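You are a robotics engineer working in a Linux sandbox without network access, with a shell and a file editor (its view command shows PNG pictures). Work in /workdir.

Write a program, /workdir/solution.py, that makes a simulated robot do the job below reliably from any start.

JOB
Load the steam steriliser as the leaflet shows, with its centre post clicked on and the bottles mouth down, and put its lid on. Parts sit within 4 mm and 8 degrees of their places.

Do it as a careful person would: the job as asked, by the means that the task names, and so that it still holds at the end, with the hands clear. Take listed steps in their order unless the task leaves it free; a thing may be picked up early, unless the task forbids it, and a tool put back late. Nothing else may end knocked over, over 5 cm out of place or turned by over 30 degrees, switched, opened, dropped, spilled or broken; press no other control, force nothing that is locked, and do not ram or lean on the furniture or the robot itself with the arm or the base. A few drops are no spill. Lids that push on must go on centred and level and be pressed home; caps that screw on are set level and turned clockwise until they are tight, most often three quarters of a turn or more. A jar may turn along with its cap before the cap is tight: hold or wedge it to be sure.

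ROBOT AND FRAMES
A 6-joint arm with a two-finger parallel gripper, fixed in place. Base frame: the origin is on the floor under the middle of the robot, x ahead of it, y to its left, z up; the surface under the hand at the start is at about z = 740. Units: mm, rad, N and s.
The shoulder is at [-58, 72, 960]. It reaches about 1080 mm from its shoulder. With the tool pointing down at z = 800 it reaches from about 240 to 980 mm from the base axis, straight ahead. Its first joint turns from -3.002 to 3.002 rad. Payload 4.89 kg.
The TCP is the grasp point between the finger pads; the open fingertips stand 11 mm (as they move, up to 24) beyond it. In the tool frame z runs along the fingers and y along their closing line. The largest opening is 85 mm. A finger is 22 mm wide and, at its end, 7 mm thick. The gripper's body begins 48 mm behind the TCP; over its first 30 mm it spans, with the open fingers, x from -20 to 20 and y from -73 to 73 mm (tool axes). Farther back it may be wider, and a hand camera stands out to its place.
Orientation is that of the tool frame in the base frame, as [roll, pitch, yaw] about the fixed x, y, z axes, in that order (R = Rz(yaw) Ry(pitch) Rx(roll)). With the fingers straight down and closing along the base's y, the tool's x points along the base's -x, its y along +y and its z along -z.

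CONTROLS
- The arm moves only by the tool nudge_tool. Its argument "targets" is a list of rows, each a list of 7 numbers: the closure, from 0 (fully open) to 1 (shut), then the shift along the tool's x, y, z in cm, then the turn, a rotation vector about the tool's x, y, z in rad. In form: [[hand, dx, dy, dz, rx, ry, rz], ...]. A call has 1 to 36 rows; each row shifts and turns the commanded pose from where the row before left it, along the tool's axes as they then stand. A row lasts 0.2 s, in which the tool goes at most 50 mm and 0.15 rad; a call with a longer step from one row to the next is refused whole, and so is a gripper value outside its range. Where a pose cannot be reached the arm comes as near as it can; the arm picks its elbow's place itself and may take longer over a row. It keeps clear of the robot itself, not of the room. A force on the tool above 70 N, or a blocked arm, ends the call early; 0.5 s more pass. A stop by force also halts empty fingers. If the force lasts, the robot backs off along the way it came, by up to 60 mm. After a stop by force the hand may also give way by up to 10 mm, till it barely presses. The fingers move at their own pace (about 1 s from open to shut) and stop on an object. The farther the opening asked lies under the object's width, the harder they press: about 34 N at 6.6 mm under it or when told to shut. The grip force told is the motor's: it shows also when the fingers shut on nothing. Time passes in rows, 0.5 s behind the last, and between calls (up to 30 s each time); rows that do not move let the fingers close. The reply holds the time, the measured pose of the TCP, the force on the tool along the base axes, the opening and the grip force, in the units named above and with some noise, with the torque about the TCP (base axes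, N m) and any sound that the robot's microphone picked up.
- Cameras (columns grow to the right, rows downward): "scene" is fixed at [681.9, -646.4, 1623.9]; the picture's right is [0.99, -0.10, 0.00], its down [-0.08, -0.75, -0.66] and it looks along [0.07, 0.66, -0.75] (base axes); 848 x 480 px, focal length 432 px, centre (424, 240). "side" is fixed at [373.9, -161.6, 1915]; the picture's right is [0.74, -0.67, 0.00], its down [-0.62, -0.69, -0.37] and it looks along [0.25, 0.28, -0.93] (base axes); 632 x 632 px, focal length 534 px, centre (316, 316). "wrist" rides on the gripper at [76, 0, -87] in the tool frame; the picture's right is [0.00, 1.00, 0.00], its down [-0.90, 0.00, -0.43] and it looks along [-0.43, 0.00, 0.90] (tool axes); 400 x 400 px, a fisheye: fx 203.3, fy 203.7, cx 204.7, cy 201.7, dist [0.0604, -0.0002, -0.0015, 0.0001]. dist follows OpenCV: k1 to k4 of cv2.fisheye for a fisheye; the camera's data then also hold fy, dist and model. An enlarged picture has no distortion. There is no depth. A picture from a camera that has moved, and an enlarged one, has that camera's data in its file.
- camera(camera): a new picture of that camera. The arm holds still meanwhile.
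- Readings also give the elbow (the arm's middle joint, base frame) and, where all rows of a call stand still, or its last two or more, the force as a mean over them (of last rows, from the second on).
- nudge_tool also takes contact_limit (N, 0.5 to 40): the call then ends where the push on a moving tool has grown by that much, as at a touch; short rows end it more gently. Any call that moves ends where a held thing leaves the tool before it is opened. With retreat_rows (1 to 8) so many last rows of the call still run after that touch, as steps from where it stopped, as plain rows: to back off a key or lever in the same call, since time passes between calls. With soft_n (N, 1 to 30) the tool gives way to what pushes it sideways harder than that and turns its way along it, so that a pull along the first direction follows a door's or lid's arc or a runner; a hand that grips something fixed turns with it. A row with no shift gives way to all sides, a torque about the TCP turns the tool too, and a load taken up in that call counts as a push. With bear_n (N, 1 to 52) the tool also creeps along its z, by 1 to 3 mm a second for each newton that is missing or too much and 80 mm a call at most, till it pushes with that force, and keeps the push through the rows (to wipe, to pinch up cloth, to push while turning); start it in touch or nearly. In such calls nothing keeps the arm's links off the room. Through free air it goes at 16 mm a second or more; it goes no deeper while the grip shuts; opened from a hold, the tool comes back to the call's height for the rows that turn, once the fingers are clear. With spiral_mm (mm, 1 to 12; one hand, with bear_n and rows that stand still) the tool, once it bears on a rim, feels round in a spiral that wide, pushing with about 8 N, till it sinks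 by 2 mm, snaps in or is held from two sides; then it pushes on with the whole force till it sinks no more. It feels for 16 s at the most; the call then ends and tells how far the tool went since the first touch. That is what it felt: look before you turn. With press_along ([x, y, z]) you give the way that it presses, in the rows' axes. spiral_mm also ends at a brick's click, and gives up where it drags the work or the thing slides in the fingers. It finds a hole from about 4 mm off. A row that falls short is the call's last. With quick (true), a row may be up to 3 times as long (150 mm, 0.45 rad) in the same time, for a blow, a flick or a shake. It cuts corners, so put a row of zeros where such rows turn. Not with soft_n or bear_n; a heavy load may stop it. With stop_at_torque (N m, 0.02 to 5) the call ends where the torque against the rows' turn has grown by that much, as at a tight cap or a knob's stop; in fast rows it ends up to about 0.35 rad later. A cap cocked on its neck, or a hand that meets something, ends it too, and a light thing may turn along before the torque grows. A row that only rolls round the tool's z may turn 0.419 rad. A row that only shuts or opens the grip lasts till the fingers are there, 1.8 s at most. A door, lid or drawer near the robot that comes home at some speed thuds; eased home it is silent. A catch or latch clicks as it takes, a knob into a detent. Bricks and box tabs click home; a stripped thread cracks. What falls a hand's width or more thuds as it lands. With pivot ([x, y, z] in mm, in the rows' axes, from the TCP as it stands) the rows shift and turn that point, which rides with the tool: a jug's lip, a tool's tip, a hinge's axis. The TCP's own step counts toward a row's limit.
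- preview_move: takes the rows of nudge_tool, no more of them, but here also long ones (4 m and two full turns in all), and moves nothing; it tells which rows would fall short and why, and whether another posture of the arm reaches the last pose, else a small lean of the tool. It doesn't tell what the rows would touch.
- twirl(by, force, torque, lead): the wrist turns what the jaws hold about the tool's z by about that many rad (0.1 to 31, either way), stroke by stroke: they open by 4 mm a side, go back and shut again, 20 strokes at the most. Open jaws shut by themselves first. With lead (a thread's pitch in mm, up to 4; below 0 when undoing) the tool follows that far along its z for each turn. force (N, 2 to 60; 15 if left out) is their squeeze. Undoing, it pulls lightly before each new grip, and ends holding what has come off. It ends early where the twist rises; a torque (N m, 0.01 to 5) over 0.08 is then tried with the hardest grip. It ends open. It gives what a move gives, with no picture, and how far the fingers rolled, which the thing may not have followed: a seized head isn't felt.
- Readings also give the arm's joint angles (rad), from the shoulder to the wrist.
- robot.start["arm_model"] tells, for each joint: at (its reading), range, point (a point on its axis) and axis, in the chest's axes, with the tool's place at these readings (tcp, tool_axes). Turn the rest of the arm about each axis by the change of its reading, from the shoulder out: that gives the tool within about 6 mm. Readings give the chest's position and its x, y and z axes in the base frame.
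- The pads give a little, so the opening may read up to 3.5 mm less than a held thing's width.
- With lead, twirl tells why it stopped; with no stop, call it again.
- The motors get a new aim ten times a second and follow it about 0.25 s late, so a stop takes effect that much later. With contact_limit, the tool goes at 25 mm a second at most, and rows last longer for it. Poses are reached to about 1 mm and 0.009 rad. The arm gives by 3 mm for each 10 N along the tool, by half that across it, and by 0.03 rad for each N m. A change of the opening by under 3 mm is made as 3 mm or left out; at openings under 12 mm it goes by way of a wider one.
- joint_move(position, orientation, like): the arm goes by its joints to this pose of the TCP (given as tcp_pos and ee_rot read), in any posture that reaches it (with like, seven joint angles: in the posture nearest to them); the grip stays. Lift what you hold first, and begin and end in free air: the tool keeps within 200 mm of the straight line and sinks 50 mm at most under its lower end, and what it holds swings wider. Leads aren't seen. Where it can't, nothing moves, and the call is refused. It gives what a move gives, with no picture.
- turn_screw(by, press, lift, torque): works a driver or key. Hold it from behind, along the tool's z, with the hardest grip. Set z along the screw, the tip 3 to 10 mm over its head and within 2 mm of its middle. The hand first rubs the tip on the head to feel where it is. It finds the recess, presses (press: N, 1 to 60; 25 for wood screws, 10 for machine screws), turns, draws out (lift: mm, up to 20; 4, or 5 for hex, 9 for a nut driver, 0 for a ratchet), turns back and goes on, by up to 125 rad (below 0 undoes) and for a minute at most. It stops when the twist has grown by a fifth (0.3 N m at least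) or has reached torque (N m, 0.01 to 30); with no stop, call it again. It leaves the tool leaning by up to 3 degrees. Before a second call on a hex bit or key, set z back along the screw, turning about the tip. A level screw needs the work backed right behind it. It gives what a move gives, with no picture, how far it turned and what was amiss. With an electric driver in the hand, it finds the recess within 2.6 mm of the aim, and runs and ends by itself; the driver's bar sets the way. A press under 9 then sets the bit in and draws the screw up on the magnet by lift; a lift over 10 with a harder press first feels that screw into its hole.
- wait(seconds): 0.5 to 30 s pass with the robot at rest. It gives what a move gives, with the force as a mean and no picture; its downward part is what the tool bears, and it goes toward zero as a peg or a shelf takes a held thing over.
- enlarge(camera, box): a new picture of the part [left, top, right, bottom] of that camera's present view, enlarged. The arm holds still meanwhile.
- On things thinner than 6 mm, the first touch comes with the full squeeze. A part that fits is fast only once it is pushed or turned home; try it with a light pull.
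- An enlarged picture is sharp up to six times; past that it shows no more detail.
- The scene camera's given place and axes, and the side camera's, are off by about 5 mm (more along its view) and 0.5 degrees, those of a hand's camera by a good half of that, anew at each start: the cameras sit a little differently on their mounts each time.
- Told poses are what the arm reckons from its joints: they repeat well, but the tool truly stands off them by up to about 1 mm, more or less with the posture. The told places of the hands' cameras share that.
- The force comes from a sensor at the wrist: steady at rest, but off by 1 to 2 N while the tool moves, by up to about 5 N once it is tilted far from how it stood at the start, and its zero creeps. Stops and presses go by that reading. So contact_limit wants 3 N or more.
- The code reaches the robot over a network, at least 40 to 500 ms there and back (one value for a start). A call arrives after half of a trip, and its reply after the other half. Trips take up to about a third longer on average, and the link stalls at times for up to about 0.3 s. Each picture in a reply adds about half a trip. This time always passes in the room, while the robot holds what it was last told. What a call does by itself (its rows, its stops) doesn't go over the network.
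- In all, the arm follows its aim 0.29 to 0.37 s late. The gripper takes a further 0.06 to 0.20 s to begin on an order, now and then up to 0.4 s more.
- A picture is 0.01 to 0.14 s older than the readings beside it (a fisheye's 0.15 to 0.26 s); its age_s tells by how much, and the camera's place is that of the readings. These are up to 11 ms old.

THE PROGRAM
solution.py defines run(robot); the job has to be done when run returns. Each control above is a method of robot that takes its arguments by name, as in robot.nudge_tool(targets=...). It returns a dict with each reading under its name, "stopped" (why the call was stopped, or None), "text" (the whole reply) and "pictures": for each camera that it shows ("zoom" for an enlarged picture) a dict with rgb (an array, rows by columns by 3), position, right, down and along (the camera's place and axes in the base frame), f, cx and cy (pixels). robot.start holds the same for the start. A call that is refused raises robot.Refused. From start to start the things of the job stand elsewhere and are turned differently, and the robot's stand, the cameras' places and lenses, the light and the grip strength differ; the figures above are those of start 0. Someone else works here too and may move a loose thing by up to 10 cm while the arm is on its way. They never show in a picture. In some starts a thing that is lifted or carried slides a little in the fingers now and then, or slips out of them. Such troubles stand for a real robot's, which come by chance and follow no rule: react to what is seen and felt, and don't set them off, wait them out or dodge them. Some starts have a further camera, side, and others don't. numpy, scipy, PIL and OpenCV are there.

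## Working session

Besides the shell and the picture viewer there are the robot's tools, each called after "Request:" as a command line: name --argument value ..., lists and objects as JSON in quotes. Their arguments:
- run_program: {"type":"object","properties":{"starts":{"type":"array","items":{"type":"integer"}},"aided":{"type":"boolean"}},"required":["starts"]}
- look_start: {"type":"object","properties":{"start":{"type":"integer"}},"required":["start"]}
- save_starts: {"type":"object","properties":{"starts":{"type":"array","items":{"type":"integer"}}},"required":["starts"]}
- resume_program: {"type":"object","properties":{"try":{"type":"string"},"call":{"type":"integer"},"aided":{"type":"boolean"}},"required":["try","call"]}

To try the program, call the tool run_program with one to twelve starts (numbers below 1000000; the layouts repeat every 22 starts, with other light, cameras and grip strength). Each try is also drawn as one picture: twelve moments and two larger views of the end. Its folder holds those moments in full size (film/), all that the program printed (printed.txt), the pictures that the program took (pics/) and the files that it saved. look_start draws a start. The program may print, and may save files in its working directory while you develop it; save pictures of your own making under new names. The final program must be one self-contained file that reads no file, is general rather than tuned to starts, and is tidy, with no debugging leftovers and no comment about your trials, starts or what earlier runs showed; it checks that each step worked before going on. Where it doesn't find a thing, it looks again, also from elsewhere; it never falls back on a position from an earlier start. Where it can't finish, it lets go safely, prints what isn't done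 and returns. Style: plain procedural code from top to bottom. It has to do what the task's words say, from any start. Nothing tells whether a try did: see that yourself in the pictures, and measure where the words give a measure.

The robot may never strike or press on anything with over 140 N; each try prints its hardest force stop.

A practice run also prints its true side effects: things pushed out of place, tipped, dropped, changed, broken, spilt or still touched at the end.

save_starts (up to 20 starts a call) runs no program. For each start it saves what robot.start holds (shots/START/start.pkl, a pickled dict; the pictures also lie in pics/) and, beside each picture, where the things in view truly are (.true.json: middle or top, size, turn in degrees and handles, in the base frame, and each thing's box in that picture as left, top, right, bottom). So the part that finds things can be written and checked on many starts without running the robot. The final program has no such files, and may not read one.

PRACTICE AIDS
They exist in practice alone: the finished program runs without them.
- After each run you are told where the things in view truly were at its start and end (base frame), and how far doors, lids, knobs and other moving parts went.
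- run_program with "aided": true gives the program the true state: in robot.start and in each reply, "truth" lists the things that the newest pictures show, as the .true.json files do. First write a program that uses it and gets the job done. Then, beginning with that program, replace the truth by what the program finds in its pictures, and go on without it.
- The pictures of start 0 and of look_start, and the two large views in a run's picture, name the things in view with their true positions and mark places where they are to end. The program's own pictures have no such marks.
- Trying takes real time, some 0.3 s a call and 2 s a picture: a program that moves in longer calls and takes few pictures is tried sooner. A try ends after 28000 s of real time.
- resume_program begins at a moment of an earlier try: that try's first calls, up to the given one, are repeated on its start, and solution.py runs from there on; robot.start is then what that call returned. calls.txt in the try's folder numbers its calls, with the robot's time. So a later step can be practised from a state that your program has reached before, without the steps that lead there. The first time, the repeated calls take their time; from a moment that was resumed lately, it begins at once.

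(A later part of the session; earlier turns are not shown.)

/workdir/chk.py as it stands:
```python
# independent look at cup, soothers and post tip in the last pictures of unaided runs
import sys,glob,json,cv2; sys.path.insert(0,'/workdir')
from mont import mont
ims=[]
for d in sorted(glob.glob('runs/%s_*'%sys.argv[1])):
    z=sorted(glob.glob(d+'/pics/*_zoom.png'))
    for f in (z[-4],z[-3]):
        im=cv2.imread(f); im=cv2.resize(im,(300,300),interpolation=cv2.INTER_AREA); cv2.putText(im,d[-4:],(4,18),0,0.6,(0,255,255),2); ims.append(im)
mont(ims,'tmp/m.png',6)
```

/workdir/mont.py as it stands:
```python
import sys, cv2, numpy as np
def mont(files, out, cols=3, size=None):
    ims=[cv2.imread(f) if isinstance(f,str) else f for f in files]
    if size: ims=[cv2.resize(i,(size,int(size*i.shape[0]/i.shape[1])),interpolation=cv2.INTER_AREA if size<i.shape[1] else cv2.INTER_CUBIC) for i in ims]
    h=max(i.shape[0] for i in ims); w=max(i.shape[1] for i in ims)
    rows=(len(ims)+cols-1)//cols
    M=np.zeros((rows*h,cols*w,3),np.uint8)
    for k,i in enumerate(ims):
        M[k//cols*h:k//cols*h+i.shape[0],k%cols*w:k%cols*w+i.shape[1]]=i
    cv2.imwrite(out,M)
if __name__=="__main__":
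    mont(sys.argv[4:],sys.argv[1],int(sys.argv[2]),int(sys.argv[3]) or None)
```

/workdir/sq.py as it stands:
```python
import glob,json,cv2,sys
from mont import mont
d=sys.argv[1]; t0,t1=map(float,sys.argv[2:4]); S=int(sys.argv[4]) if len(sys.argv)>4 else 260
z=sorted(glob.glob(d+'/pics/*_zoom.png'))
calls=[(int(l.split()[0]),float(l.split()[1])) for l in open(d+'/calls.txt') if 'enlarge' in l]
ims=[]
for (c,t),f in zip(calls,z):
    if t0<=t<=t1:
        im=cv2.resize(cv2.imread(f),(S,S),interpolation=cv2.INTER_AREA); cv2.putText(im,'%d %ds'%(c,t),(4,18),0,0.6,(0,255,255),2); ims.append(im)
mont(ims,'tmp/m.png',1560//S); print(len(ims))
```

Request:
run_program --starts '[1024,1025,1026,1027,1028,1029,1030,1031,1032,1033]'

```text
start 1024: the program ran to its end; ended at 1106 s after 408 calls; force stops 0; side effects: none; picture: runs/028_start1024/film.png
truly, at the start (base frame, mm): steriliser base middle [581.0, 147.0, 772.0], turned -45.0 degrees; bottle rack middle [347.0, 349.0, 763.0], turned -41.0 degrees; teat deck middle [660.0, -115.0, 756.0], turned -52.0 degrees; steriliser lid middle [1092.0, 56.0, 845.0], turned 127.0 degrees; washed bottle middle [620.0, 397.0, 793.0], turned 163.0 degrees; washed cover middle [218.0, 213.0, 764.0], turned -176.0 degrees; washed teat middle [417.0, 66.0, 758.0], turned 130.0 degrees; washed ring middle [848.0, 34.0, 750.0], turned -142.0 degrees; washed bottle middle [480.0, 491.0, 793.0], turned -161.0 degrees; washed cover middle [277.0, 611.0, 764.0], turned -109.0 degrees; washed teat middle [786.0, 85.0, 758.0], turned 64.0 degrees; washed ring middle [856.0, -96.0, 750.0], turned -45.0 degrees; washed bottle middle [479.0, 640.0, 793.0], turned -107.0 degrees; washed cover middle [572.0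, 588.0, 764.0], turned -47.0 degrees; washed teat middle [479.0, -16.0, 758.0], turned -67.0 degrees; washed ring middle [757.0, 220.0, 750.0], turned 126.0 degrees
truly, at the end (base frame, mm): steriliser base middle [581.0, 147.0, 772.0], turned -45.0 degrees; bottle rack middle [580.0, 148.0, 813.0], turned -76.0 degrees; teat deck middle [580.0, 147.0, 922.0], turned -75.0 degrees; steriliser lid middle [581.0, 147.0, 897.0], turned 132.0 degrees; washed bottle middle [638.0, 163.0, 847.0], turned 143.0 degrees; washed cover middle [523.0, 133.0, 818.0], turned -62.0 degrees; washed teat middle [564.0, 88.0, 944.0], turned 134.0 degrees; washed ring middle [538.0, 191.0, 922.0], turned -174.0 degrees; washed bottle middle [537.0, 191.0, 847.0], turned 148.0 degrees; washed cover middle [621.0, 104.0, 818.0], turned -48.0 degrees; washed teat middle [639.0, 163.0, 944.0], turned 73.0 degrees; washed ring middle [640.0, 163.0, 922.0], turned -21.0 degrees; washed bottle middle [563.0, 88.0, 847.0], turned -139.0 degrees; washed cover middle [598.0, 206.0, 818.0], turned -171.0 degrees; washed teat middle [537.0, 191.0, 944.0], turned -44.0 degrees; washed ring middle [564.0, 89.0, 922.0], turned 149.0 degrees
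The steriliser is loaded and its lid is on.

start 1025: the program ran to its end; ended at 1081 s after 395 calls; force stops 0; side effects: none; picture: runs/028_start1025/film.png
truly, at the start (base frame, mm): steriliser base middle [693.0, 229.0, 772.0], turned -48.0 degrees; bottle rack middle [398.0, 322.0, 763.0], turned -122.0 degrees; teat deck middle [832.0, -25.0, 756.0], turned -47.0 degrees; steriliser lid middle [1075.0, 85.0, 845.0], turned 159.0 degrees; washed bottle middle [488.0, 486.0, 793.0], turned 117.0 degrees; washed cover middle [289.0, 444.0, 764.0], turned -94.0 degrees; washed teat middle [544.0, 118.0, 758.0], turned 131.0 degrees; washed ring middle [956.0, -216.0, 750.0], turned -88.0 degrees; washed bottle middle [562.0, 605.0, 793.0], turned -155.0 degrees; washed cover middle [182.0, 518.0, 764.0], turned 14.0 degrees; washed teat middle [642.0, -48.0, 758.0], turned 19.0 degrees; washed ring middle [1001.0, -111.0, 750.0], turned 170.0 degrees; washed bottle middle [486.0, 658.0, 793.0], turned -150.0 degrees; washed cover middle [311.0, 542.0, 764.0], turned -48.0 degrees; washed teat middle [592.0, 48.0, 758.0], turned 177.0 degrees; washed ring middle [872.0, 153.0, 750.0], turned -33.0 degrees
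truly, at the end (base frame, mm): steriliser base middle [693.0, 229.0, 772.0], turned -48.0 degrees; bottle rack middle [694.0, 230.0, 813.0], turned -146.0 degrees; teat deck middle [695.0, 229.0, 922.0], turned -25.0 degrees; steriliser lid middle [694.0, 229.0, 897.0], turned 174.0 degrees; washed bottle middle [720.0, 285.0, 847.0], turned 91.0 degrees; washed cover middle [755.0, 234.0, 818.0], turned -26.0 degrees; washed teat middle [729.0, 179.0, 944.0], turned 133.0 degrees; washed ring middle [634.0, 225.0, 922.0], turned -52.0 degrees; washed bottle middle [728.0, 180.0, 847.0], turned 147.0 degrees; washed cover middle [661.0, 280.0, 818.0], turned -120.0 degrees; washed teat middle [633.0, 224.0, 944.0], turned 44.0 degrees; washed ring middle [728.0, 179.0, 922.0], turned 154.0 degrees; washed bottle middle [633.0, 226.0, 847.0], turned 160.0 degrees; washed cover middle [667.0, 174.0, 818.0], turned -52.0 degrees; washed teat middle [721.0, 285.0, 944.0], turned -167.0 degrees; washed ring middle [721.0, 286.0, 922.0], turned 63.0 degrees
The steriliser is loaded and its lid is on.

start 1026: the program ran to its end; ended at 1132 s after 390 calls; force stops 0; side effects: none; picture: runs/028_start1026/film.png
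truly, at the start (base frame, mm): steriliser base middle [511.0, 143.0, 772.0], turned -48.0 degrees; bottle rack middle [192.0, 323.0, 763.0], turned 134.0 degrees; teat deck middle [635.0, -103.0, 756.0], turned -46.0 degrees; steriliser lid middle [1003.0, 73.0, 845.0], turned -1.0 degrees; washed bottle middle [444.0, 322.0, 793.0], turned 97.0 degrees; washed cover middle [221.0, 662.0, 764.0], turned -97.0 degrees; washed teat middle [330.0, 79.0, 758.0], turned -63.0 degrees; washed ring middle [709.0, -307.0, 750.0], turned 49.0 degrees; washed bottle middle [387.0, 399.0, 793.0], turned 160.0 degrees; washed cover middle [454.0, 696.0, 764.0], turned 69.0 degrees; washed teat middle [377.0, 21.0, 758.0], turned 28.0 degrees; washed ring middle [818.0, -208.0, 750.0], turned -177.0 degrees; washed bottle middle [410.0, 544.0, 793.0], turned -125.0 degrees; washed cover middle [279.0, 202.0, 764.0], turned 143.0 degrees; washed teat middle [427.0, -26.0, 758.0], turned -66.0 degrees; washed ring middle [709.0, 107.0, 750.0], turned 106.0 degrees
truly, at the end (base frame, mm): steriliser base middle [511.0, 143.0, 772.0], turned -48.0 degrees; bottle rack middle [510.0, 145.0, 813.0], turned 99.0 degrees; teat deck middle [511.0, 144.0, 922.0], turned -20.0 degrees; steriliser lid middle [510.0, 143.0, 897.0], turned -19.0 degrees; washed bottle middle [449.0, 136.0, 847.0], turned 76.0 degrees; washed cover middle [472.0, 194.0, 818.0], turned 137.0 degrees; washed teat middle [549.0, 97.0, 944.0], turned -63.0 degrees; washed ring middle [451.0, 135.0, 922.0], turned 110.0 degrees; washed bottle middle [547.0, 98.0, 847.0], turned 106.0 degrees; washed cover middle [571.0, 155.0, 818.0], turned -108.0 degrees; washed teat middle [450.0, 134.0, 944.0], turned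 36.0 degrees; washed ring middle [533.0, 203.0, 922.0], turned -107.0 degrees; washed bottle middle [531.0, 202.0, 847.0], turned -165.0 degrees; washed cover middle [489.0, 88.0, 818.0], turned -60.0 degrees; washed teat middle [532.0, 202.0, 944.0], turned -39.0 degrees; washed ring middle [549.0, 98.0, 922.0], turned 63.0 degrees
the ring slipped out of the fingers; trying again
The steriliser is loaded and its lid is on.

start 1027: the program ran to its end; ended at 1184 s after 378 calls; force stops 0; side effects: none; picture: runs/028_start1027/film.png
truly, at the start (base frame, mm): steriliser base middle [594.0, 170.0, 772.0], turned -45.0 degrees; bottle rack middle [361.0, 283.0, 763.0], turned -35.0 degrees; teat deck middle [677.0, -98.0, 756.0], turned -26.0 degrees; steriliser lid middle [986.0, -18.0, 845.0], turned 135.0 degrees; washed bottle middle [530.0, 460.0, 793.0], turned 135.0 degrees; washed cover middle [163.0, 431.0, 764.0], turned -93.0 degrees; washed teat middle [414.0, 57.0, 758.0], turned -53.0 degrees; washed ring middle [788.0, -307.0, 750.0], turned -137.0 degrees; washed bottle middle [468.0, 522.0, 793.0], turned -175.0 degrees; washed cover middle [264.0, 541.0, 764.0], turned -134.0 degrees; washed teat middle [231.0, 210.0, 758.0], turned 128.0 degrees; washed ring middle [913.0, -226.0, 750.0], turned 158.0 degrees; washed bottle middle [406.0, 584.0, 793.0], turned -125.0 degrees; washed cover middle [305.0, 454.0, 764.0], turned -168.0 degrees; washed teat middle [544.0, -4.0, 758.0], turned 1.0 degrees; washed ring middle [772.0, 223.0, 750.0], turned 163.0 degrees
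truly, at the end (base frame, mm): steriliser base middle [594.0, 170.0, 772.0], turned -45.0 degrees; bottle rack middle [593.0, 168.0, 813.0], turned -61.0 degrees; teat deck middle [594.0, 168.0, 922.0], turned 61.0 degrees; steriliser lid middle [594.0, 169.0, 897.0], turned 154.0 degrees; washed bottle middle [645.0, 198.0, 847.0], turned 109.0 degrees; washed cover middle [594.0, 228.0, 818.0], turned 101.0 degrees; washed teat middle [595.0, 107.0, 944.0], turned -51.0 degrees; washed ring middle [540.0, 198.0, 922.0], turned -128.0 degrees; washed bottle middle [592.0, 106.0, 847.0], turned 160.0 degrees; washed cover middle [645.0, 137.0, 818.0], turned -60.0 degrees; washed teat middle [646.0, 200.0, 944.0], turned 94.0 degrees; washed ring middle [594.0, 107.0, 922.0], turned -116.0 degrees; washed bottle middle [539.0, 199.0, 847.0], turned -172.0 degrees; washed cover middle [540.0, 138.0, 818.0], turned 161.0 degrees; washed teat middle [541.0, 199.0, 944.0], turned 26.0 degrees; washed ring middle [646.0, 199.0, 922.0], turned 180.0 degrees
The steriliser is loaded and its lid is on.

start 1028: the program ran to its end; ended at 1110 s after 395 calls; force stops 0; side effects: none; picture: runs/028_start1028/film.png
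truly, at the start (base frame, mm): steriliser base middle [589.0, 155.0, 772.0], turned -42.0 degrees; bottle rack middle [345.0, 282.0, 763.0], turned -44.0 degrees; teat deck middle [680.0, -79.0, 756.0], turned 49.0 degrees; steriliser lid middle [1101.0, 59.0, 845.0], turned 101.0 degrees; washed bottle middle [435.0, 410.0, 793.0], turned 115.0 degrees; washed cover middle [206.0, 410.0, 764.0], turned 146.0 degrees; washed teat middle [523.0, 387.0, 758.0], turned 6.0 degrees; washed ring middle [904.0, -281.0, 750.0], turned 13.0 degrees; washed bottle middle [468.0, 516.0, 793.0], turned -152.0 degrees; washed cover middle [287.0, 486.0, 764.0], turned -43.0 degrees; washed teat middle [469.0, 30.0, 758.0], turned -88.0 degrees; washed ring middle [878.0, -106.0, 750.0], turned -120.0 degrees; washed bottle middle [407.0, 579.0, 793.0], turned -125.0 degrees; washed cover middle [378.0, 474.0, 764.0], turned 137.0 degrees; washed teat middle [409.0, 116.0, 758.0], turned 45.0 degrees; washed ring middle [726.0, 262.0, 750.0], turned 133.0 degrees
truly, at the end (base frame, mm): steriliser base middle [589.0, 155.0, 772.0], turned -42.0 degrees; bottle rack middle [589.0, 154.0, 813.0], turned -72.0 degrees; teat deck middle [589.0, 154.0, 922.0], turned 49.0 degrees; steriliser lid middle [590.0, 154.0, 897.0], turned 114.0 degrees; washed bottle middle [646.0, 171.0, 847.0], turned 85.0 degrees; washed cover middle [634.0, 113.0, 818.0], turned -145.0 degrees; washed teat middle [646.0, 174.0, 944.0], turned -78.0 degrees; washed ring middle [576.0, 93.0, 922.0], turned 88.0 degrees; washed bottle middle [543.0, 193.0, 847.0], turned 149.0 degrees; washed cover middle [601.0, 213.0, 818.0], turned 154.0 degrees; washed teat middle [543.0, 193.0, 944.0], turned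 -68.0 degrees; washed ring middle [543.0, 193.0, 922.0], turned -136.0 degrees; washed bottle middle [576.0, 93.0, 847.0], turned -152.0 degrees; washed cover middle [531.0, 135.0, 818.0], turned 141.0 degrees; washed teat middle [577.0, 94.0, 944.0], turned 36.0 degrees; washed ring middle [645.0, 175.0, 922.0], turned 128.0 degrees
The steriliser is loaded and its lid is on.

start 1029: the program ran to its end; ended at 1220 s after 437 calls; force stops 0; side effects: none; picture: runs/028_start1029/film.png
truly, at the start (base frame, mm): steriliser base middle [626.0, 239.0, 772.0], turned -43.0 degrees; bottle rack middle [353.0, 344.0, 763.0], turned -47.0 degrees; teat deck middle [788.0, -166.0, 756.0], turned -56.0 degrees; steriliser lid middle [1056.0, 164.0, 845.0], turned -24.0 degrees; washed bottle middle [588.0, 510.0, 793.0], turned 126.0 degrees; washed cover middle [149.0, 422.0, 764.0], turned 93.0 degrees; washed teat middle [552.0, 92.0, 758.0], turned 127.0 degrees; washed ring middle [831.0, 62.0, 750.0], turned 84.0 degrees; washed bottle middle [523.0, 590.0, 793.0], turned -167.0 degrees; washed cover middle [209.0, 520.0, 764.0], turned 29.0 degrees; washed teat middle [597.0, 17.0, 758.0], turned 135.0 degrees; washed ring middle [957.0, -2.0, 750.0], turned 36.0 degrees; washed bottle middle [509.0, 709.0, 793.0], turned -138.0 degrees; washed cover middle [365.0, 596.0, 764.0], turned 124.0 degrees; washed teat middle [432.0, 117.0, 758.0], turned 150.0 degrees; washed ring middle [704.0, -30.0, 750.0], turned -53.0 degrees
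truly, at the end (base frame, mm): steriliser base middle [626.0, 239.0, 772.0], turned -43.0 degrees; bottle rack middle [626.0, 240.0, 813.0], turned -74.0 degrees; teat deck middle [626.0, 239.0, 922.0], turned -73.0 degrees; steriliser lid middle [627.0, 239.0, 897.0], turned -10.0 degrees; washed bottle middle [580.0, 282.0, 847.0], turned 88.0 degrees; washed cover middle [670.0, 197.0, 818.0], turned 152.0 degrees; washed teat middle [684.0, 258.0, 944.0], turned 137.0 degrees; washed ring middle [684.0, 258.0, 922.0], turned 102.0 degrees; washed bottle middle [610.0, 181.0, 847.0], turned 166.0 degrees; washed cover middle [566.0, 222.0, 818.0], turned -28.0 degrees; washed teat middle [581.0, 280.0, 944.0], turned 163.0 degrees; washed ring middle [612.0, 179.0, 922.0], turned 91.0 degrees; washed bottle middle [684.0, 257.0, 847.0], turned -169.0 degrees; washed cover middle [641.0, 299.0, 818.0], turned -40.0 degrees; washed teat middle [612.0, 180.0, 944.0], turned 154.0 degrees; washed ring middle [581.0, 281.0, 922.0], turned -74.0 degrees
the bottle isn't where it was; trying again
The steriliser is loaded and its lid is on.

start 1030: the program ran to its end; ended at 1215 s after 392 calls; force stops 0; side effects: none; picture: runs/028_start1030/film.png
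truly, at the start (base frame, mm): steriliser base middle [785.0, 206.0, 772.0], turned 136.0 degrees; bottle rack middle [427.0, 215.0, 763.0], turned 32.0 degrees; teat deck middle [826.0, -103.0, 756.0], turned -44.0 degrees; steriliser lid middle [1120.0, 2.0, 845.0], turned -45.0 degrees; washed bottle middle [659.0, 434.0, 793.0], turned 137.0 degrees; washed cover middle [240.0, 334.0, 764.0], turned 31.0 degrees; washed teat middle [556.0, 64.0, 758.0], turned -20.0 degrees; washed ring middle [957.0, -310.0, 750.0], turned -134.0 degrees; washed bottle middle [504.0, 404.0, 793.0], turned 156.0 degrees; washed cover middle [286.0, 513.0, 764.0], turned -25.0 degrees; washed teat middle [579.0, -3.0, 758.0], turned -42.0 degrees; washed ring middle [1007.0, -180.0, 750.0], turned -107.0 degrees; washed bottle middle [660.0, 572.0, 793.0], turned -164.0 degrees; washed cover middle [340.0, 382.0, 764.0], turned -63.0 degrees; washed teat middle [723.0, 16.0, 758.0], turned 116.0 degrees; washed ring middle [928.0, 124.0, 750.0], turned 133.0 degrees
truly, at the end (base frame, mm): steriliser base middle [785.0, 206.0, 772.0], turned 136.0 degrees; bottle rack middle [786.0, 206.0, 813.0], turned 32.0 degrees; teat deck middle [786.0, 206.0, 922.0], turned 32.0 degrees; steriliser lid middle [786.0, 206.0, 897.0], turned -29.0 degrees; washed bottle middle [757.0, 152.0, 847.0], turned 114.0 degrees; washed cover middle [725.0, 204.0, 818.0], turned -29.0 degrees; washed teat middle [847.0, 209.0, 944.0], turned -21.0 degrees; washed ring middle [758.0, 151.0, 922.0], turned -72.0 degrees; washed bottle middle [846.0, 208.0, 847.0], turned 129.0 degrees; washed cover middle [819.0, 154.0, 818.0], turned 33.0 degrees; washed teat middle [754.0, 257.0, 944.0],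 turned -24.0 degrees; washed ring middle [847.0, 209.0, 922.0], turned -81.0 degrees; washed bottle middle [754.0, 258.0, 847.0], turned 144.0 degrees; washed cover middle [815.0, 261.0, 818.0], turned 128.0 degrees; washed teat middle [758.0, 152.0, 944.0], turned 125.0 degrees; washed ring middle [754.0, 258.0, 922.0], turned -169.0 degrees
the teat isn't where it was; trying again
The steriliser is loaded and its lid is on.

start 1031: the program ran to its end; ended at 1704 s after 540 calls; force stops 0; side effects: none; picture: runs/028_start1031/film.png
truly, at the start (base frame, mm): steriliser base middle [665.0, 170.0, 772.0], turned -45.0 degrees; bottle rack middle [502.0, 329.0, 763.0], turned -135.0 degrees; teat deck middle [808.0, -9.0, 756.0], turned -52.0 degrees; steriliser lid middle [1089.0, 65.0, 845.0], turned -123.0 degrees; washed bottle middle [650.0, 401.0, 793.0], turned 138.0 degrees; washed cover middle [342.0, 246.0, 764.0], turned -87.0 degrees; washed teat middle [552.0, 36.0, 758.0], turned 163.0 degrees; washed ring middle [934.0, -222.0, 750.0], turned 2.0 degrees; washed bottle middle [600.0, 472.0, 793.0], turned -147.0 degrees; washed cover middle [277.0, 331.0, 764.0], turned 178.0 degrees; washed teat middle [441.0, 89.0, 758.0], turned 26.0 degrees; washed ring middle [889.0, -307.0, 750.0], turned -164.0 degrees; washed bottle middle [492.0, 530.0, 793.0], turned -101.0 degrees; washed cover middle [455.0, 624.0, 764.0], turned 50.0 degrees; washed teat middle [594.0, -37.0, 758.0], turned -39.0 degrees; washed ring middle [819.0, 283.0, 750.0], turned -22.0 degrees
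truly, at the end (base frame, mm): steriliser base middle [665.0, 170.0, 772.0], turned -45.0 degrees; bottle rack middle [665.0, 170.0, 813.0], turned -145.0 degrees; teat deck middle [665.0, 170.0, 922.0], turned -22.0 degrees; steriliser lid middle [666.0, 170.0, 897.0], turned -106.0 degrees; washed bottle middle [699.0, 120.0, 847.0], turned 99.0 degrees; washed cover middle [630.0, 220.0, 818.0], turned 178.0 degrees; washed teat middle [605.0, 161.0, 944.0], turned -179.0 degrees; washed ring middle [703.0, 121.0, 922.0], turned -7.0 degrees; washed bottle middle [603.0, 164.0, 847.0], turned 173.0 degrees; washed cover middle [726.0, 176.0, 818.0], turned -179.0 degrees; washed teat middle [689.0, 226.0, 944.0], turned 36.0 degrees; washed ring middle [689.0, 227.0, 922.0], turned -108.0 degrees; washed bottle middle [689.0, 225.0, 847.0], turned -132.0 degrees; washed cover middle [639.0, 114.0, 818.0], turned 41.0 degrees; washed teat middle [703.0, 121.0, 944.0], turned -25.0 degrees; washed ring middle [605.0, 161.0, 922.0], turned -25.0 degrees
the lid slipped out of the fingers; trying again
The steriliser is loaded and its lid is on.

start 1032: the program ran to its end; ended at 1128 s after 403 calls; force stops 0; side effects: none; picture: runs/028_start1032/film.png
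truly, at the start (base frame, mm): steriliser base middle [717.0, 270.0, 772.0], turned -44.0 degrees; bottle rack middle [476.0, 391.0, 763.0], turned -30.0 degrees; teat deck middle [795.0, 14.0, 756.0], turned -40.0 degrees; steriliser lid middle [1139.0, 113.0, 845.0], turned 157.0 degrees; washed bottle middle [616.0, 535.0, 793.0], turned 116.0 degrees; washed cover middle [323.0, 475.0, 764.0], turned 129.0 degrees; washed teat middle [508.0, 179.0, 758.0], turned 3.0 degrees; washed ring middle [936.0, -57.0, 750.0], turned 27.0 degrees; washed bottle middle [624.0, 677.0, 793.0], turned 169.0 degrees; washed cover middle [297.0, 583.0, 764.0], turned 101.0 degrees; washed teat middle [623.0, 123.0, 758.0], turned 99.0 degrees; washed ring middle [1039.0, -97.0, 750.0], turned -58.0 degrees; washed bottle middle [525.0, 591.0, 793.0], turned -144.0 degrees; washed cover middle [457.0, 738.0, 764.0], turned -139.0 degrees; washed teat middle [654.0, 429.0, 758.0], turned -121.0 degrees; washed ring middle [931.0, 203.0, 750.0], turned 46.0 degrees
truly, at the end (base frame, mm): steriliser base middle [652.0, 257.0, 772.0], turned -47.0 degrees; bottle rack middle [653.0, 255.0, 813.0], turned -50.0 degrees; teat deck middle [653.0, 255.0, 922.0], turned -48.0 degrees; steriliser lid middle [653.0, 257.0, 897.0], turned 174.0 degrees; washed bottle middle [594.0, 275.0, 847.0], turned 100.0 degrees; washed cover middle [711.0, 234.0, 818.0], turned -129.0 degrees; washed teat middle [699.0, 296.0, 944.0], turned 12.0 degrees; washed ring middle [699.0, 295.0, 922.0], turned 58.0 degrees; washed bottle middle [701.0, 294.0, 847.0], turned 143.0 degrees; washed cover middle [643.0, 314.0, 818.0], turned -43.0 degrees; washed teat middle [596.0, 274.0, 944.0],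 turned 74.0 degrees; washed ring middle [666.0, 194.0, 922.0], turned 20.0 degrees; washed bottle middle [664.0, 194.0, 847.0], turned -147.0 degrees; washed cover middle [607.0, 216.0, 818.0], turned -164.0 degrees; washed teat middle [666.0, 194.0, 944.0], turned 168.0 degrees; washed ring middle [595.0, 274.0, 922.0], turned 40.0 degrees
the base isn't where it was; trying again
The steriliser is loaded and its lid is on.

start 1033: the program ran to its end; ended at 1159 s after 405 calls; force stops 0; side effects: none; picture: runs/028_start1033/film.png
truly, at the start (base frame, mm): steriliser base middle [611.0, 119.0, 772.0], turned -45.0 degrees; bottle rack middle [440.0, 299.0, 763.0], turned -146.0 degrees; teat deck middle [697.0, -136.0, 756.0], turned -147.0 degrees; steriliser lid middle [1066.0, 58.0, 845.0], turned 20.0 degrees; washed bottle middle [610.0, 373.0, 793.0], turned 170.0 degrees; washed cover middle [229.0, 271.0, 764.0], turned 138.0 degrees; washed teat middle [460.0, 42.0, 758.0], turned -121.0 degrees; washed ring middle [804.0, -291.0, 750.0], turned -65.0 degrees; washed bottle middle [558.0, 442.0, 793.0], turned -142.0 degrees; washed cover middle [134.0, 387.0, 764.0], turned 62.0 degrees; washed teat middle [389.0, 105.0, 758.0], turned -91.0 degrees; washed ring middle [933.0, -101.0, 750.0], turned 20.0 degrees; washed bottle middle [495.0, 582.0, 793.0], turned -140.0 degrees; washed cover middle [294.0, 427.0, 764.0], turned 39.0 degrees; washed teat middle [526.0, -19.0, 758.0], turned 6.0 degrees; washed ring middle [813.0, 162.0, 750.0], turned 32.0 degrees
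truly, at the end (base frame, mm): steriliser base middle [611.0, 119.0, 772.0], turned -45.0 degrees; bottle rack middle [611.0, 118.0, 813.0], turned 173.0 degrees; teat deck middle [611.0, 117.0, 922.0], turned -65.0 degrees; steriliser lid middle [612.0, 119.0, 897.0], turned 28.0 degrees; washed bottle middle [666.0, 141.0, 847.0], turned 119.0 degrees; washed cover middle [619.0, 179.0, 818.0], turned 91.0 degrees; washed teat middle [561.0, 153.0, 944.0], turned -110.0 degrees; washed ring middle [667.0, 142.0, 922.0], turned -30.0 degrees; washed bottle middle [562.0, 154.0, 847.0], turned -179.0 degrees; washed cover middle [555.0, 94.0, 818.0], turned 9.0 degrees; washed teat middle [667.0, 143.0, 944.0], turned -90.0 degrees; washed ring middle [605.0, 56.0, 922.0], turned 47.0 degrees; washed bottle middle [602.0, 56.0, 847.0], turned -157.0 degrees; washed cover middle [660.0, 81.0, 818.0], turned 121.0 degrees; washed teat middle [605.0, 56.0, 944.0], turned -4.0 degrees; washed ring middle [562.0, 152.0, 922.0], turned 23.0 degrees
the bottle isn't where it was; trying again
The steriliser is loaded and its lid is on.
```

```bash
cd /workdir; python3 chk.py 028; cp tmp/m.png tmp/chk28.png; python3 meas.py 028 1024,580,147,-75 1025,695,229,-25 1026,511,144,-20 1027,594,168,61 1028,589,154,49 1029,626,239,-73 1030,786,206,32 1031,665,170,-22 1032,653,255,-48 1033,611,117,-65; awk '$4=="enlarge" && $2>1050{printf "%s(%d) ", $1,$2}' runs/028_start1031/calls.txt; echo; python3 sq.py runs/028_start1032 130 215 260; cp tmp/m.png tmp/s1032.png; python3 sq.py runs/028_start1031 1130 1800 220; cp tmp/m.png tmp/s1031.png
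```

```text
1024 {270: ('cup', 0.8, 0.98), 30: ('soother', 1.4, 0.98)}
1025 {270: ('cup', 0.5, 0.77), 150: ('soother', 0.6, 1.0)}
1026 {270: ('cup', 3.4, 0.76)}
1027 {270: ('cup', 1.7, 0.91), 30: ('soother', 1.2, 0.99), 150: ('soother', 0.4, 1.0)}
1028 {270: ('cup', 1.0, 0.86), 150: ('soother', 0.8, 1.0)}
1029 {}
1030 {270: ('cup', 1.8, 0.75), 150: ('soother', 1.2, 0.87)}
1031 {270: ('cup', 0.7, 0.93), 150: ('soother', 0.5, 1.0)}
1032 {270: ('cup', 1.4, 0.87), 30: ('soother', 1.2, 0.93)}
1033 {270: ('cup', 0.5, 0.92), 30: ('soother', 2.1, 0.76)}
316(1058) 319(1065) 330(1097) 333(1106) 340(1127) 345(1137) 348(1144) 350(1152) 353(1165) 357(1178) 364(1197) 369(1207) 372(1215) 374(1222) 377(1236) 381(1250) 388(1269) 393(1279) 396(1287) 398(1294) 401(1306) 405(1319) 413(1345) 418(1358) 421(1365) 428(1385) 433(1398) 436(1408) 444(1432) 449(1445) 452(1455) 460(1482) 465(1492) 468(1501) 475(1523) 480(1533) 483(1543) 490(1564) 495(1574) 498(1583) 506(1604) 508(1611) 511(1624) 514(1635) 539(1701) 
8
40
```

```bash
cd /workdir && cmp solution.py tmp/final_v3.py && echo same && wc -l solution.py && ls -la tmp/chk28.png tmp/s1031.png tmp/s1032.png
```

```text
same
1810 solution.py
-rw-r--r-- 1 agent agent 2584159 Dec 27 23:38 tmp/chk28.png
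-rw-r--r-- 1 agent agent 2498018 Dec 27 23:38 tmp/s1031.png
-rw-r--r-- 1 agent agent  841850 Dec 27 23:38 tmp/s1032.png
```

View /workdir/tmp/chk28.png

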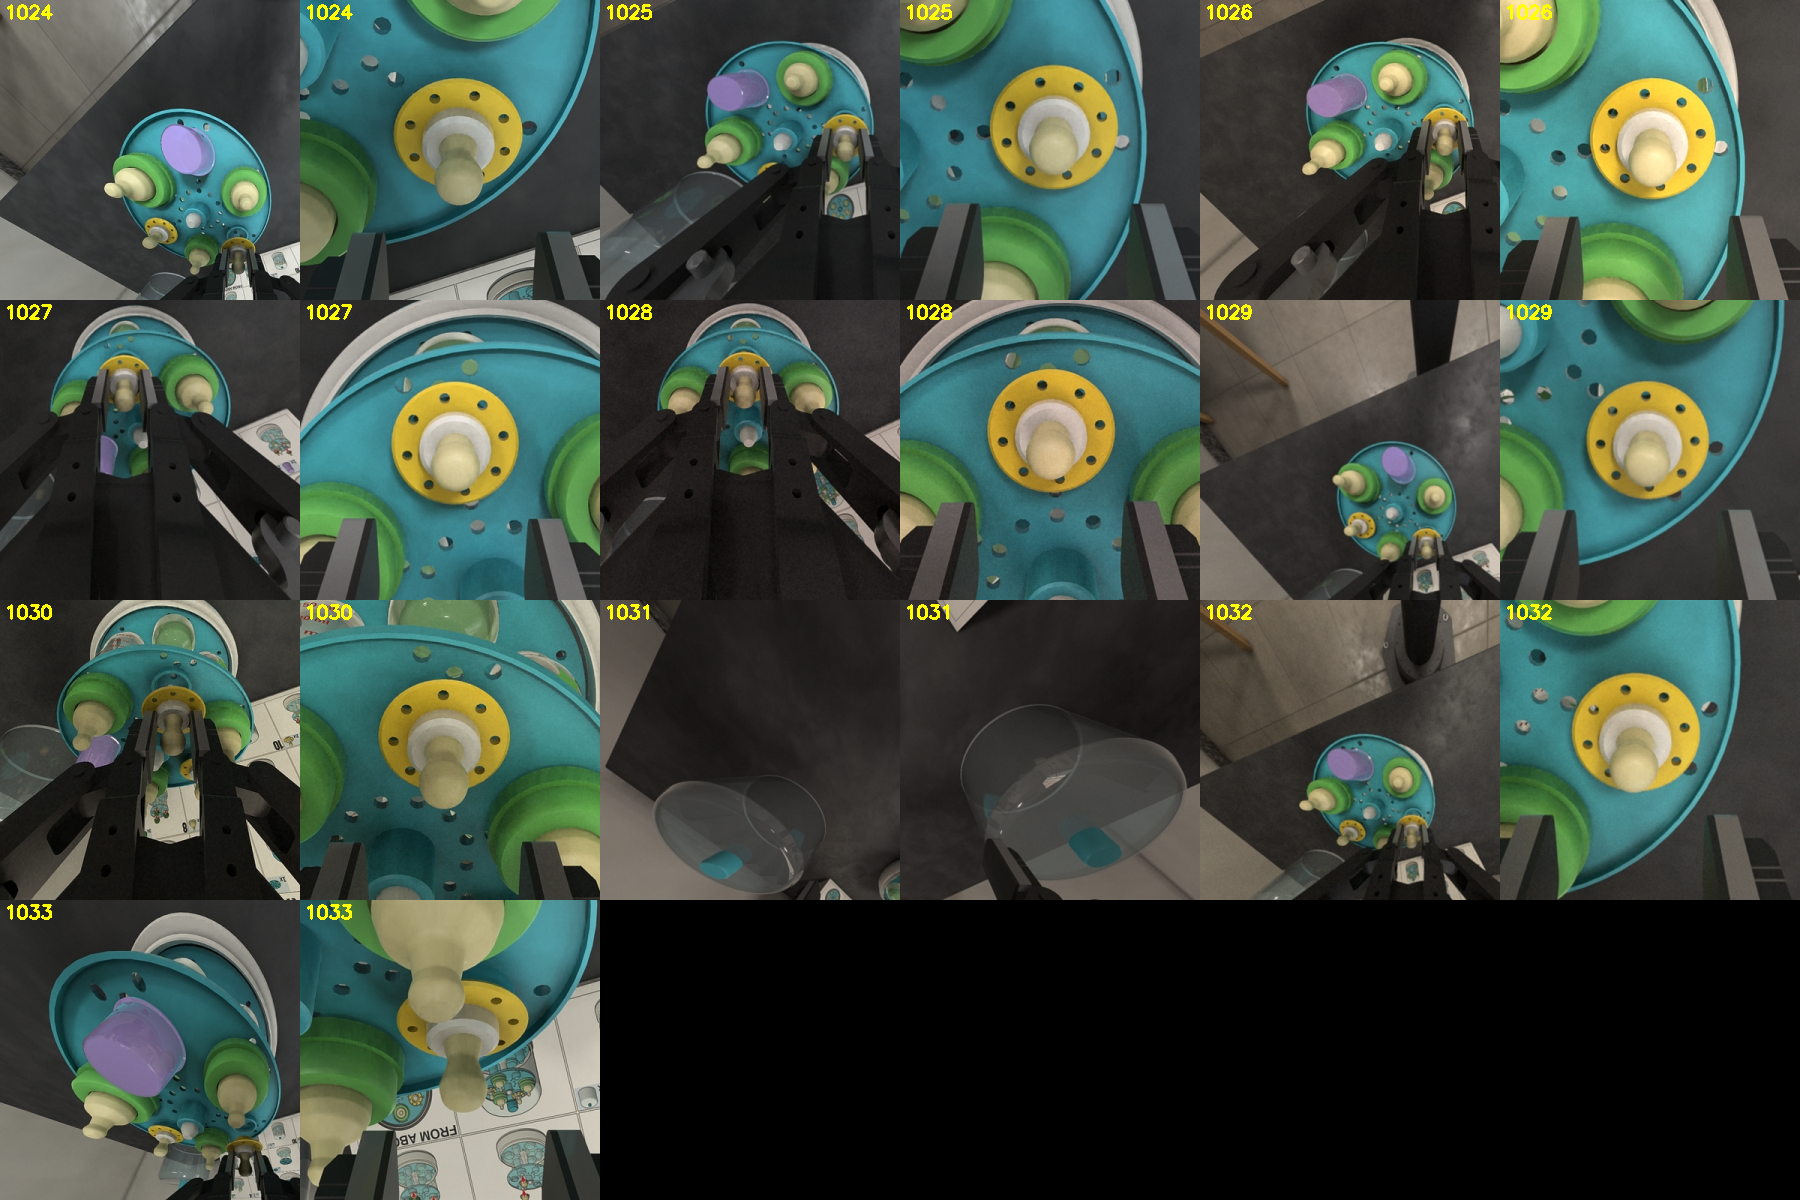

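View /workdir/tmp/s1031.png

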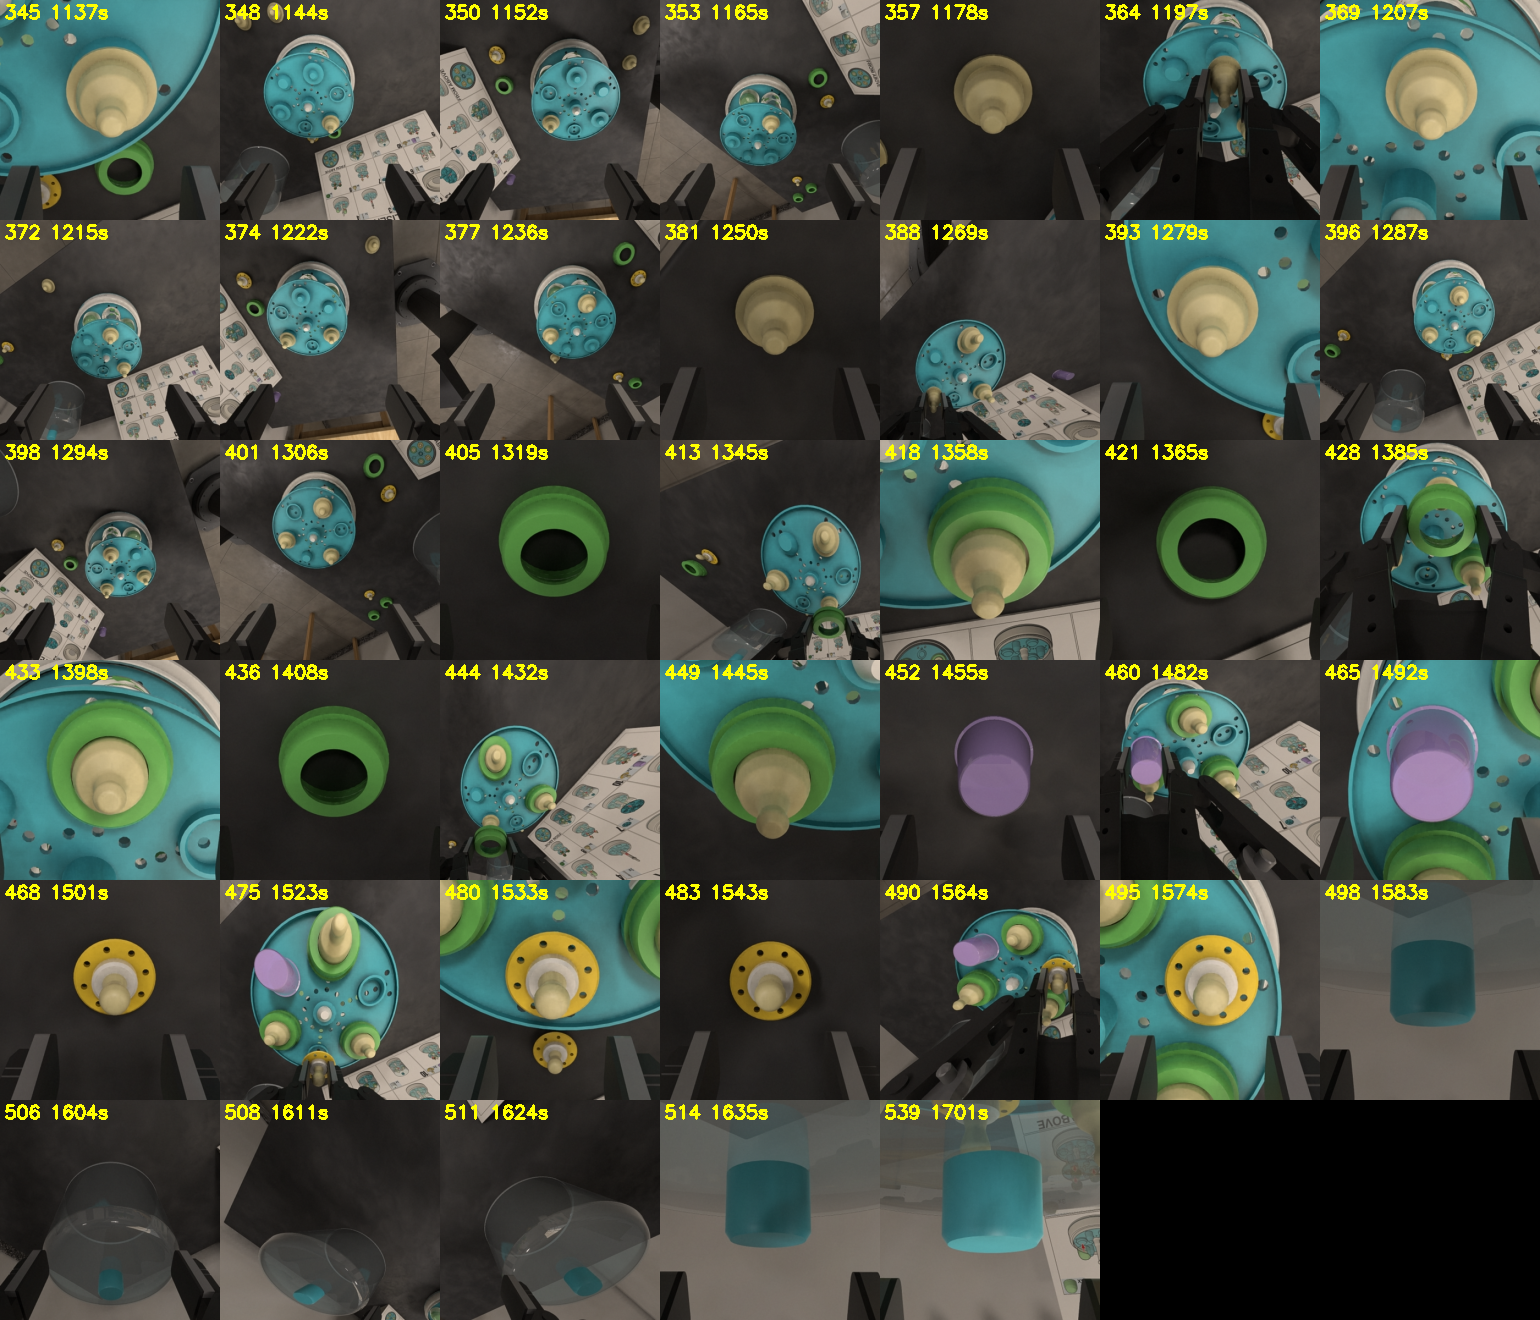

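View /workdir/tmp/s1032.png

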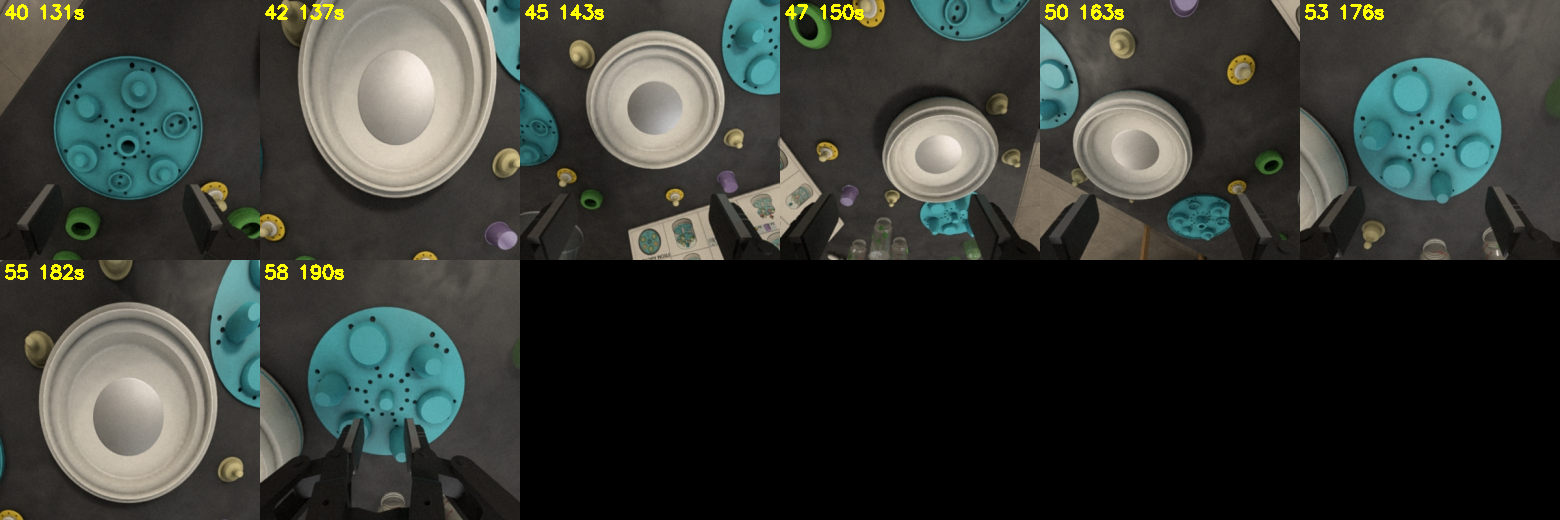

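```bash
cd /workdir && ls -d */ && for d in $(find . -name printed.txt | grep -E '0(27|28)' | sort); do echo "== $d"; cut -c1-170 $d | head -20; done; python3 -m py_compile solution.py && echo compiled; grep -nE "open\(|pickle|truth|imwrite|\.save\(" solution.py
```

```text
pics/
runs/
shots/
src/
src_bak1/
src_bak2/
src_bak3/
src_bak4/
start0/
tmp/
== ./runs/027_start1012/printed.txt
The steriliser is loaded and its lid is on.
== ./runs/027_start1013/printed.txt
the fingers didn't get hold of the deck; trying again
The steriliser is loaded and its lid is on.
== ./runs/027_start1014/printed.txt
The steriliser is loaded and its lid is on.
== ./runs/027_start1015/printed.txt
The steriliser is loaded and its lid is on.
== ./runs/027_start1016/printed.txt
The steriliser is loaded and its lid is on.
== ./runs/027_start1017/printed.txt
the cover slipped out of the fingers; trying again
stopped in row 5: the held thing left the tool; the commanded pose is now the measured one; trying again
the ring slipped out of the fingers; trying again
The steriliser is loaded and its lid is on.
== ./runs/027_start1018/printed.txt
the cover slipped out of the fingers; trying again
the cup slipped out of the fingers; trying again
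The steriliser is loaded and its lid is on.
== ./runs/027_start1019/printed.txt
The steriliser is loaded and its lid is on.
== ./runs/027_start1020/printed.txt
stopped in row 5: the held thing left the tool; the commanded pose is now the measured one; trying again
The steriliser is loaded and its lid is on.
== ./runs/027_start1021/printed.txt
stopped in row 5: the held thing left the tool; the commanded pose is now the measured one; trying again
The steriliser is loaded and its lid is on.
== ./runs/027_start1022/printed.txt
The steriliser is loaded and its lid is on.
== ./runs/027_start1023/printed.txt
the cover isn't where it was; trying again
The steriliser is loaded and its lid is on.
== ./runs/028_start1024/printed.txt
The steriliser is loaded and its lid is on.
== ./runs/028_start1025/printed.txt
The steriliser is loaded and its lid is on.
== ./runs/028_start1026/printed.txt
the ring slipped out of the fingers; trying again
The steriliser is loaded and its lid is on.
== ./runs/028_start1027/printed.txt
The steriliser is loaded and its lid is on.
== ./runs/028_start1028/printed.txt
The steriliser is loaded and its lid is on.
== ./runs/028_start1029/printed.txt
the bottle isn't where it was; trying again
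The steriliser is loaded and its lid is on.
== ./runs/028_start1030/printed.txt
the teat isn't where it was; trying again
The steriliser is loaded and its lid is on.
== ./runs/028_start1031/printed.txt
the lid slipped out of the fingers; trying again
The steriliser is loaded and its lid is on.
== ./runs/028_start1032/printed.txt
the base isn't where it was; trying again
The steriliser is loaded and its lid is on.
== ./runs/028_start1033/printed.txt
the bottle isn't where it was; trying again
The steriliser is loaded and its lid is on.
compiled
```

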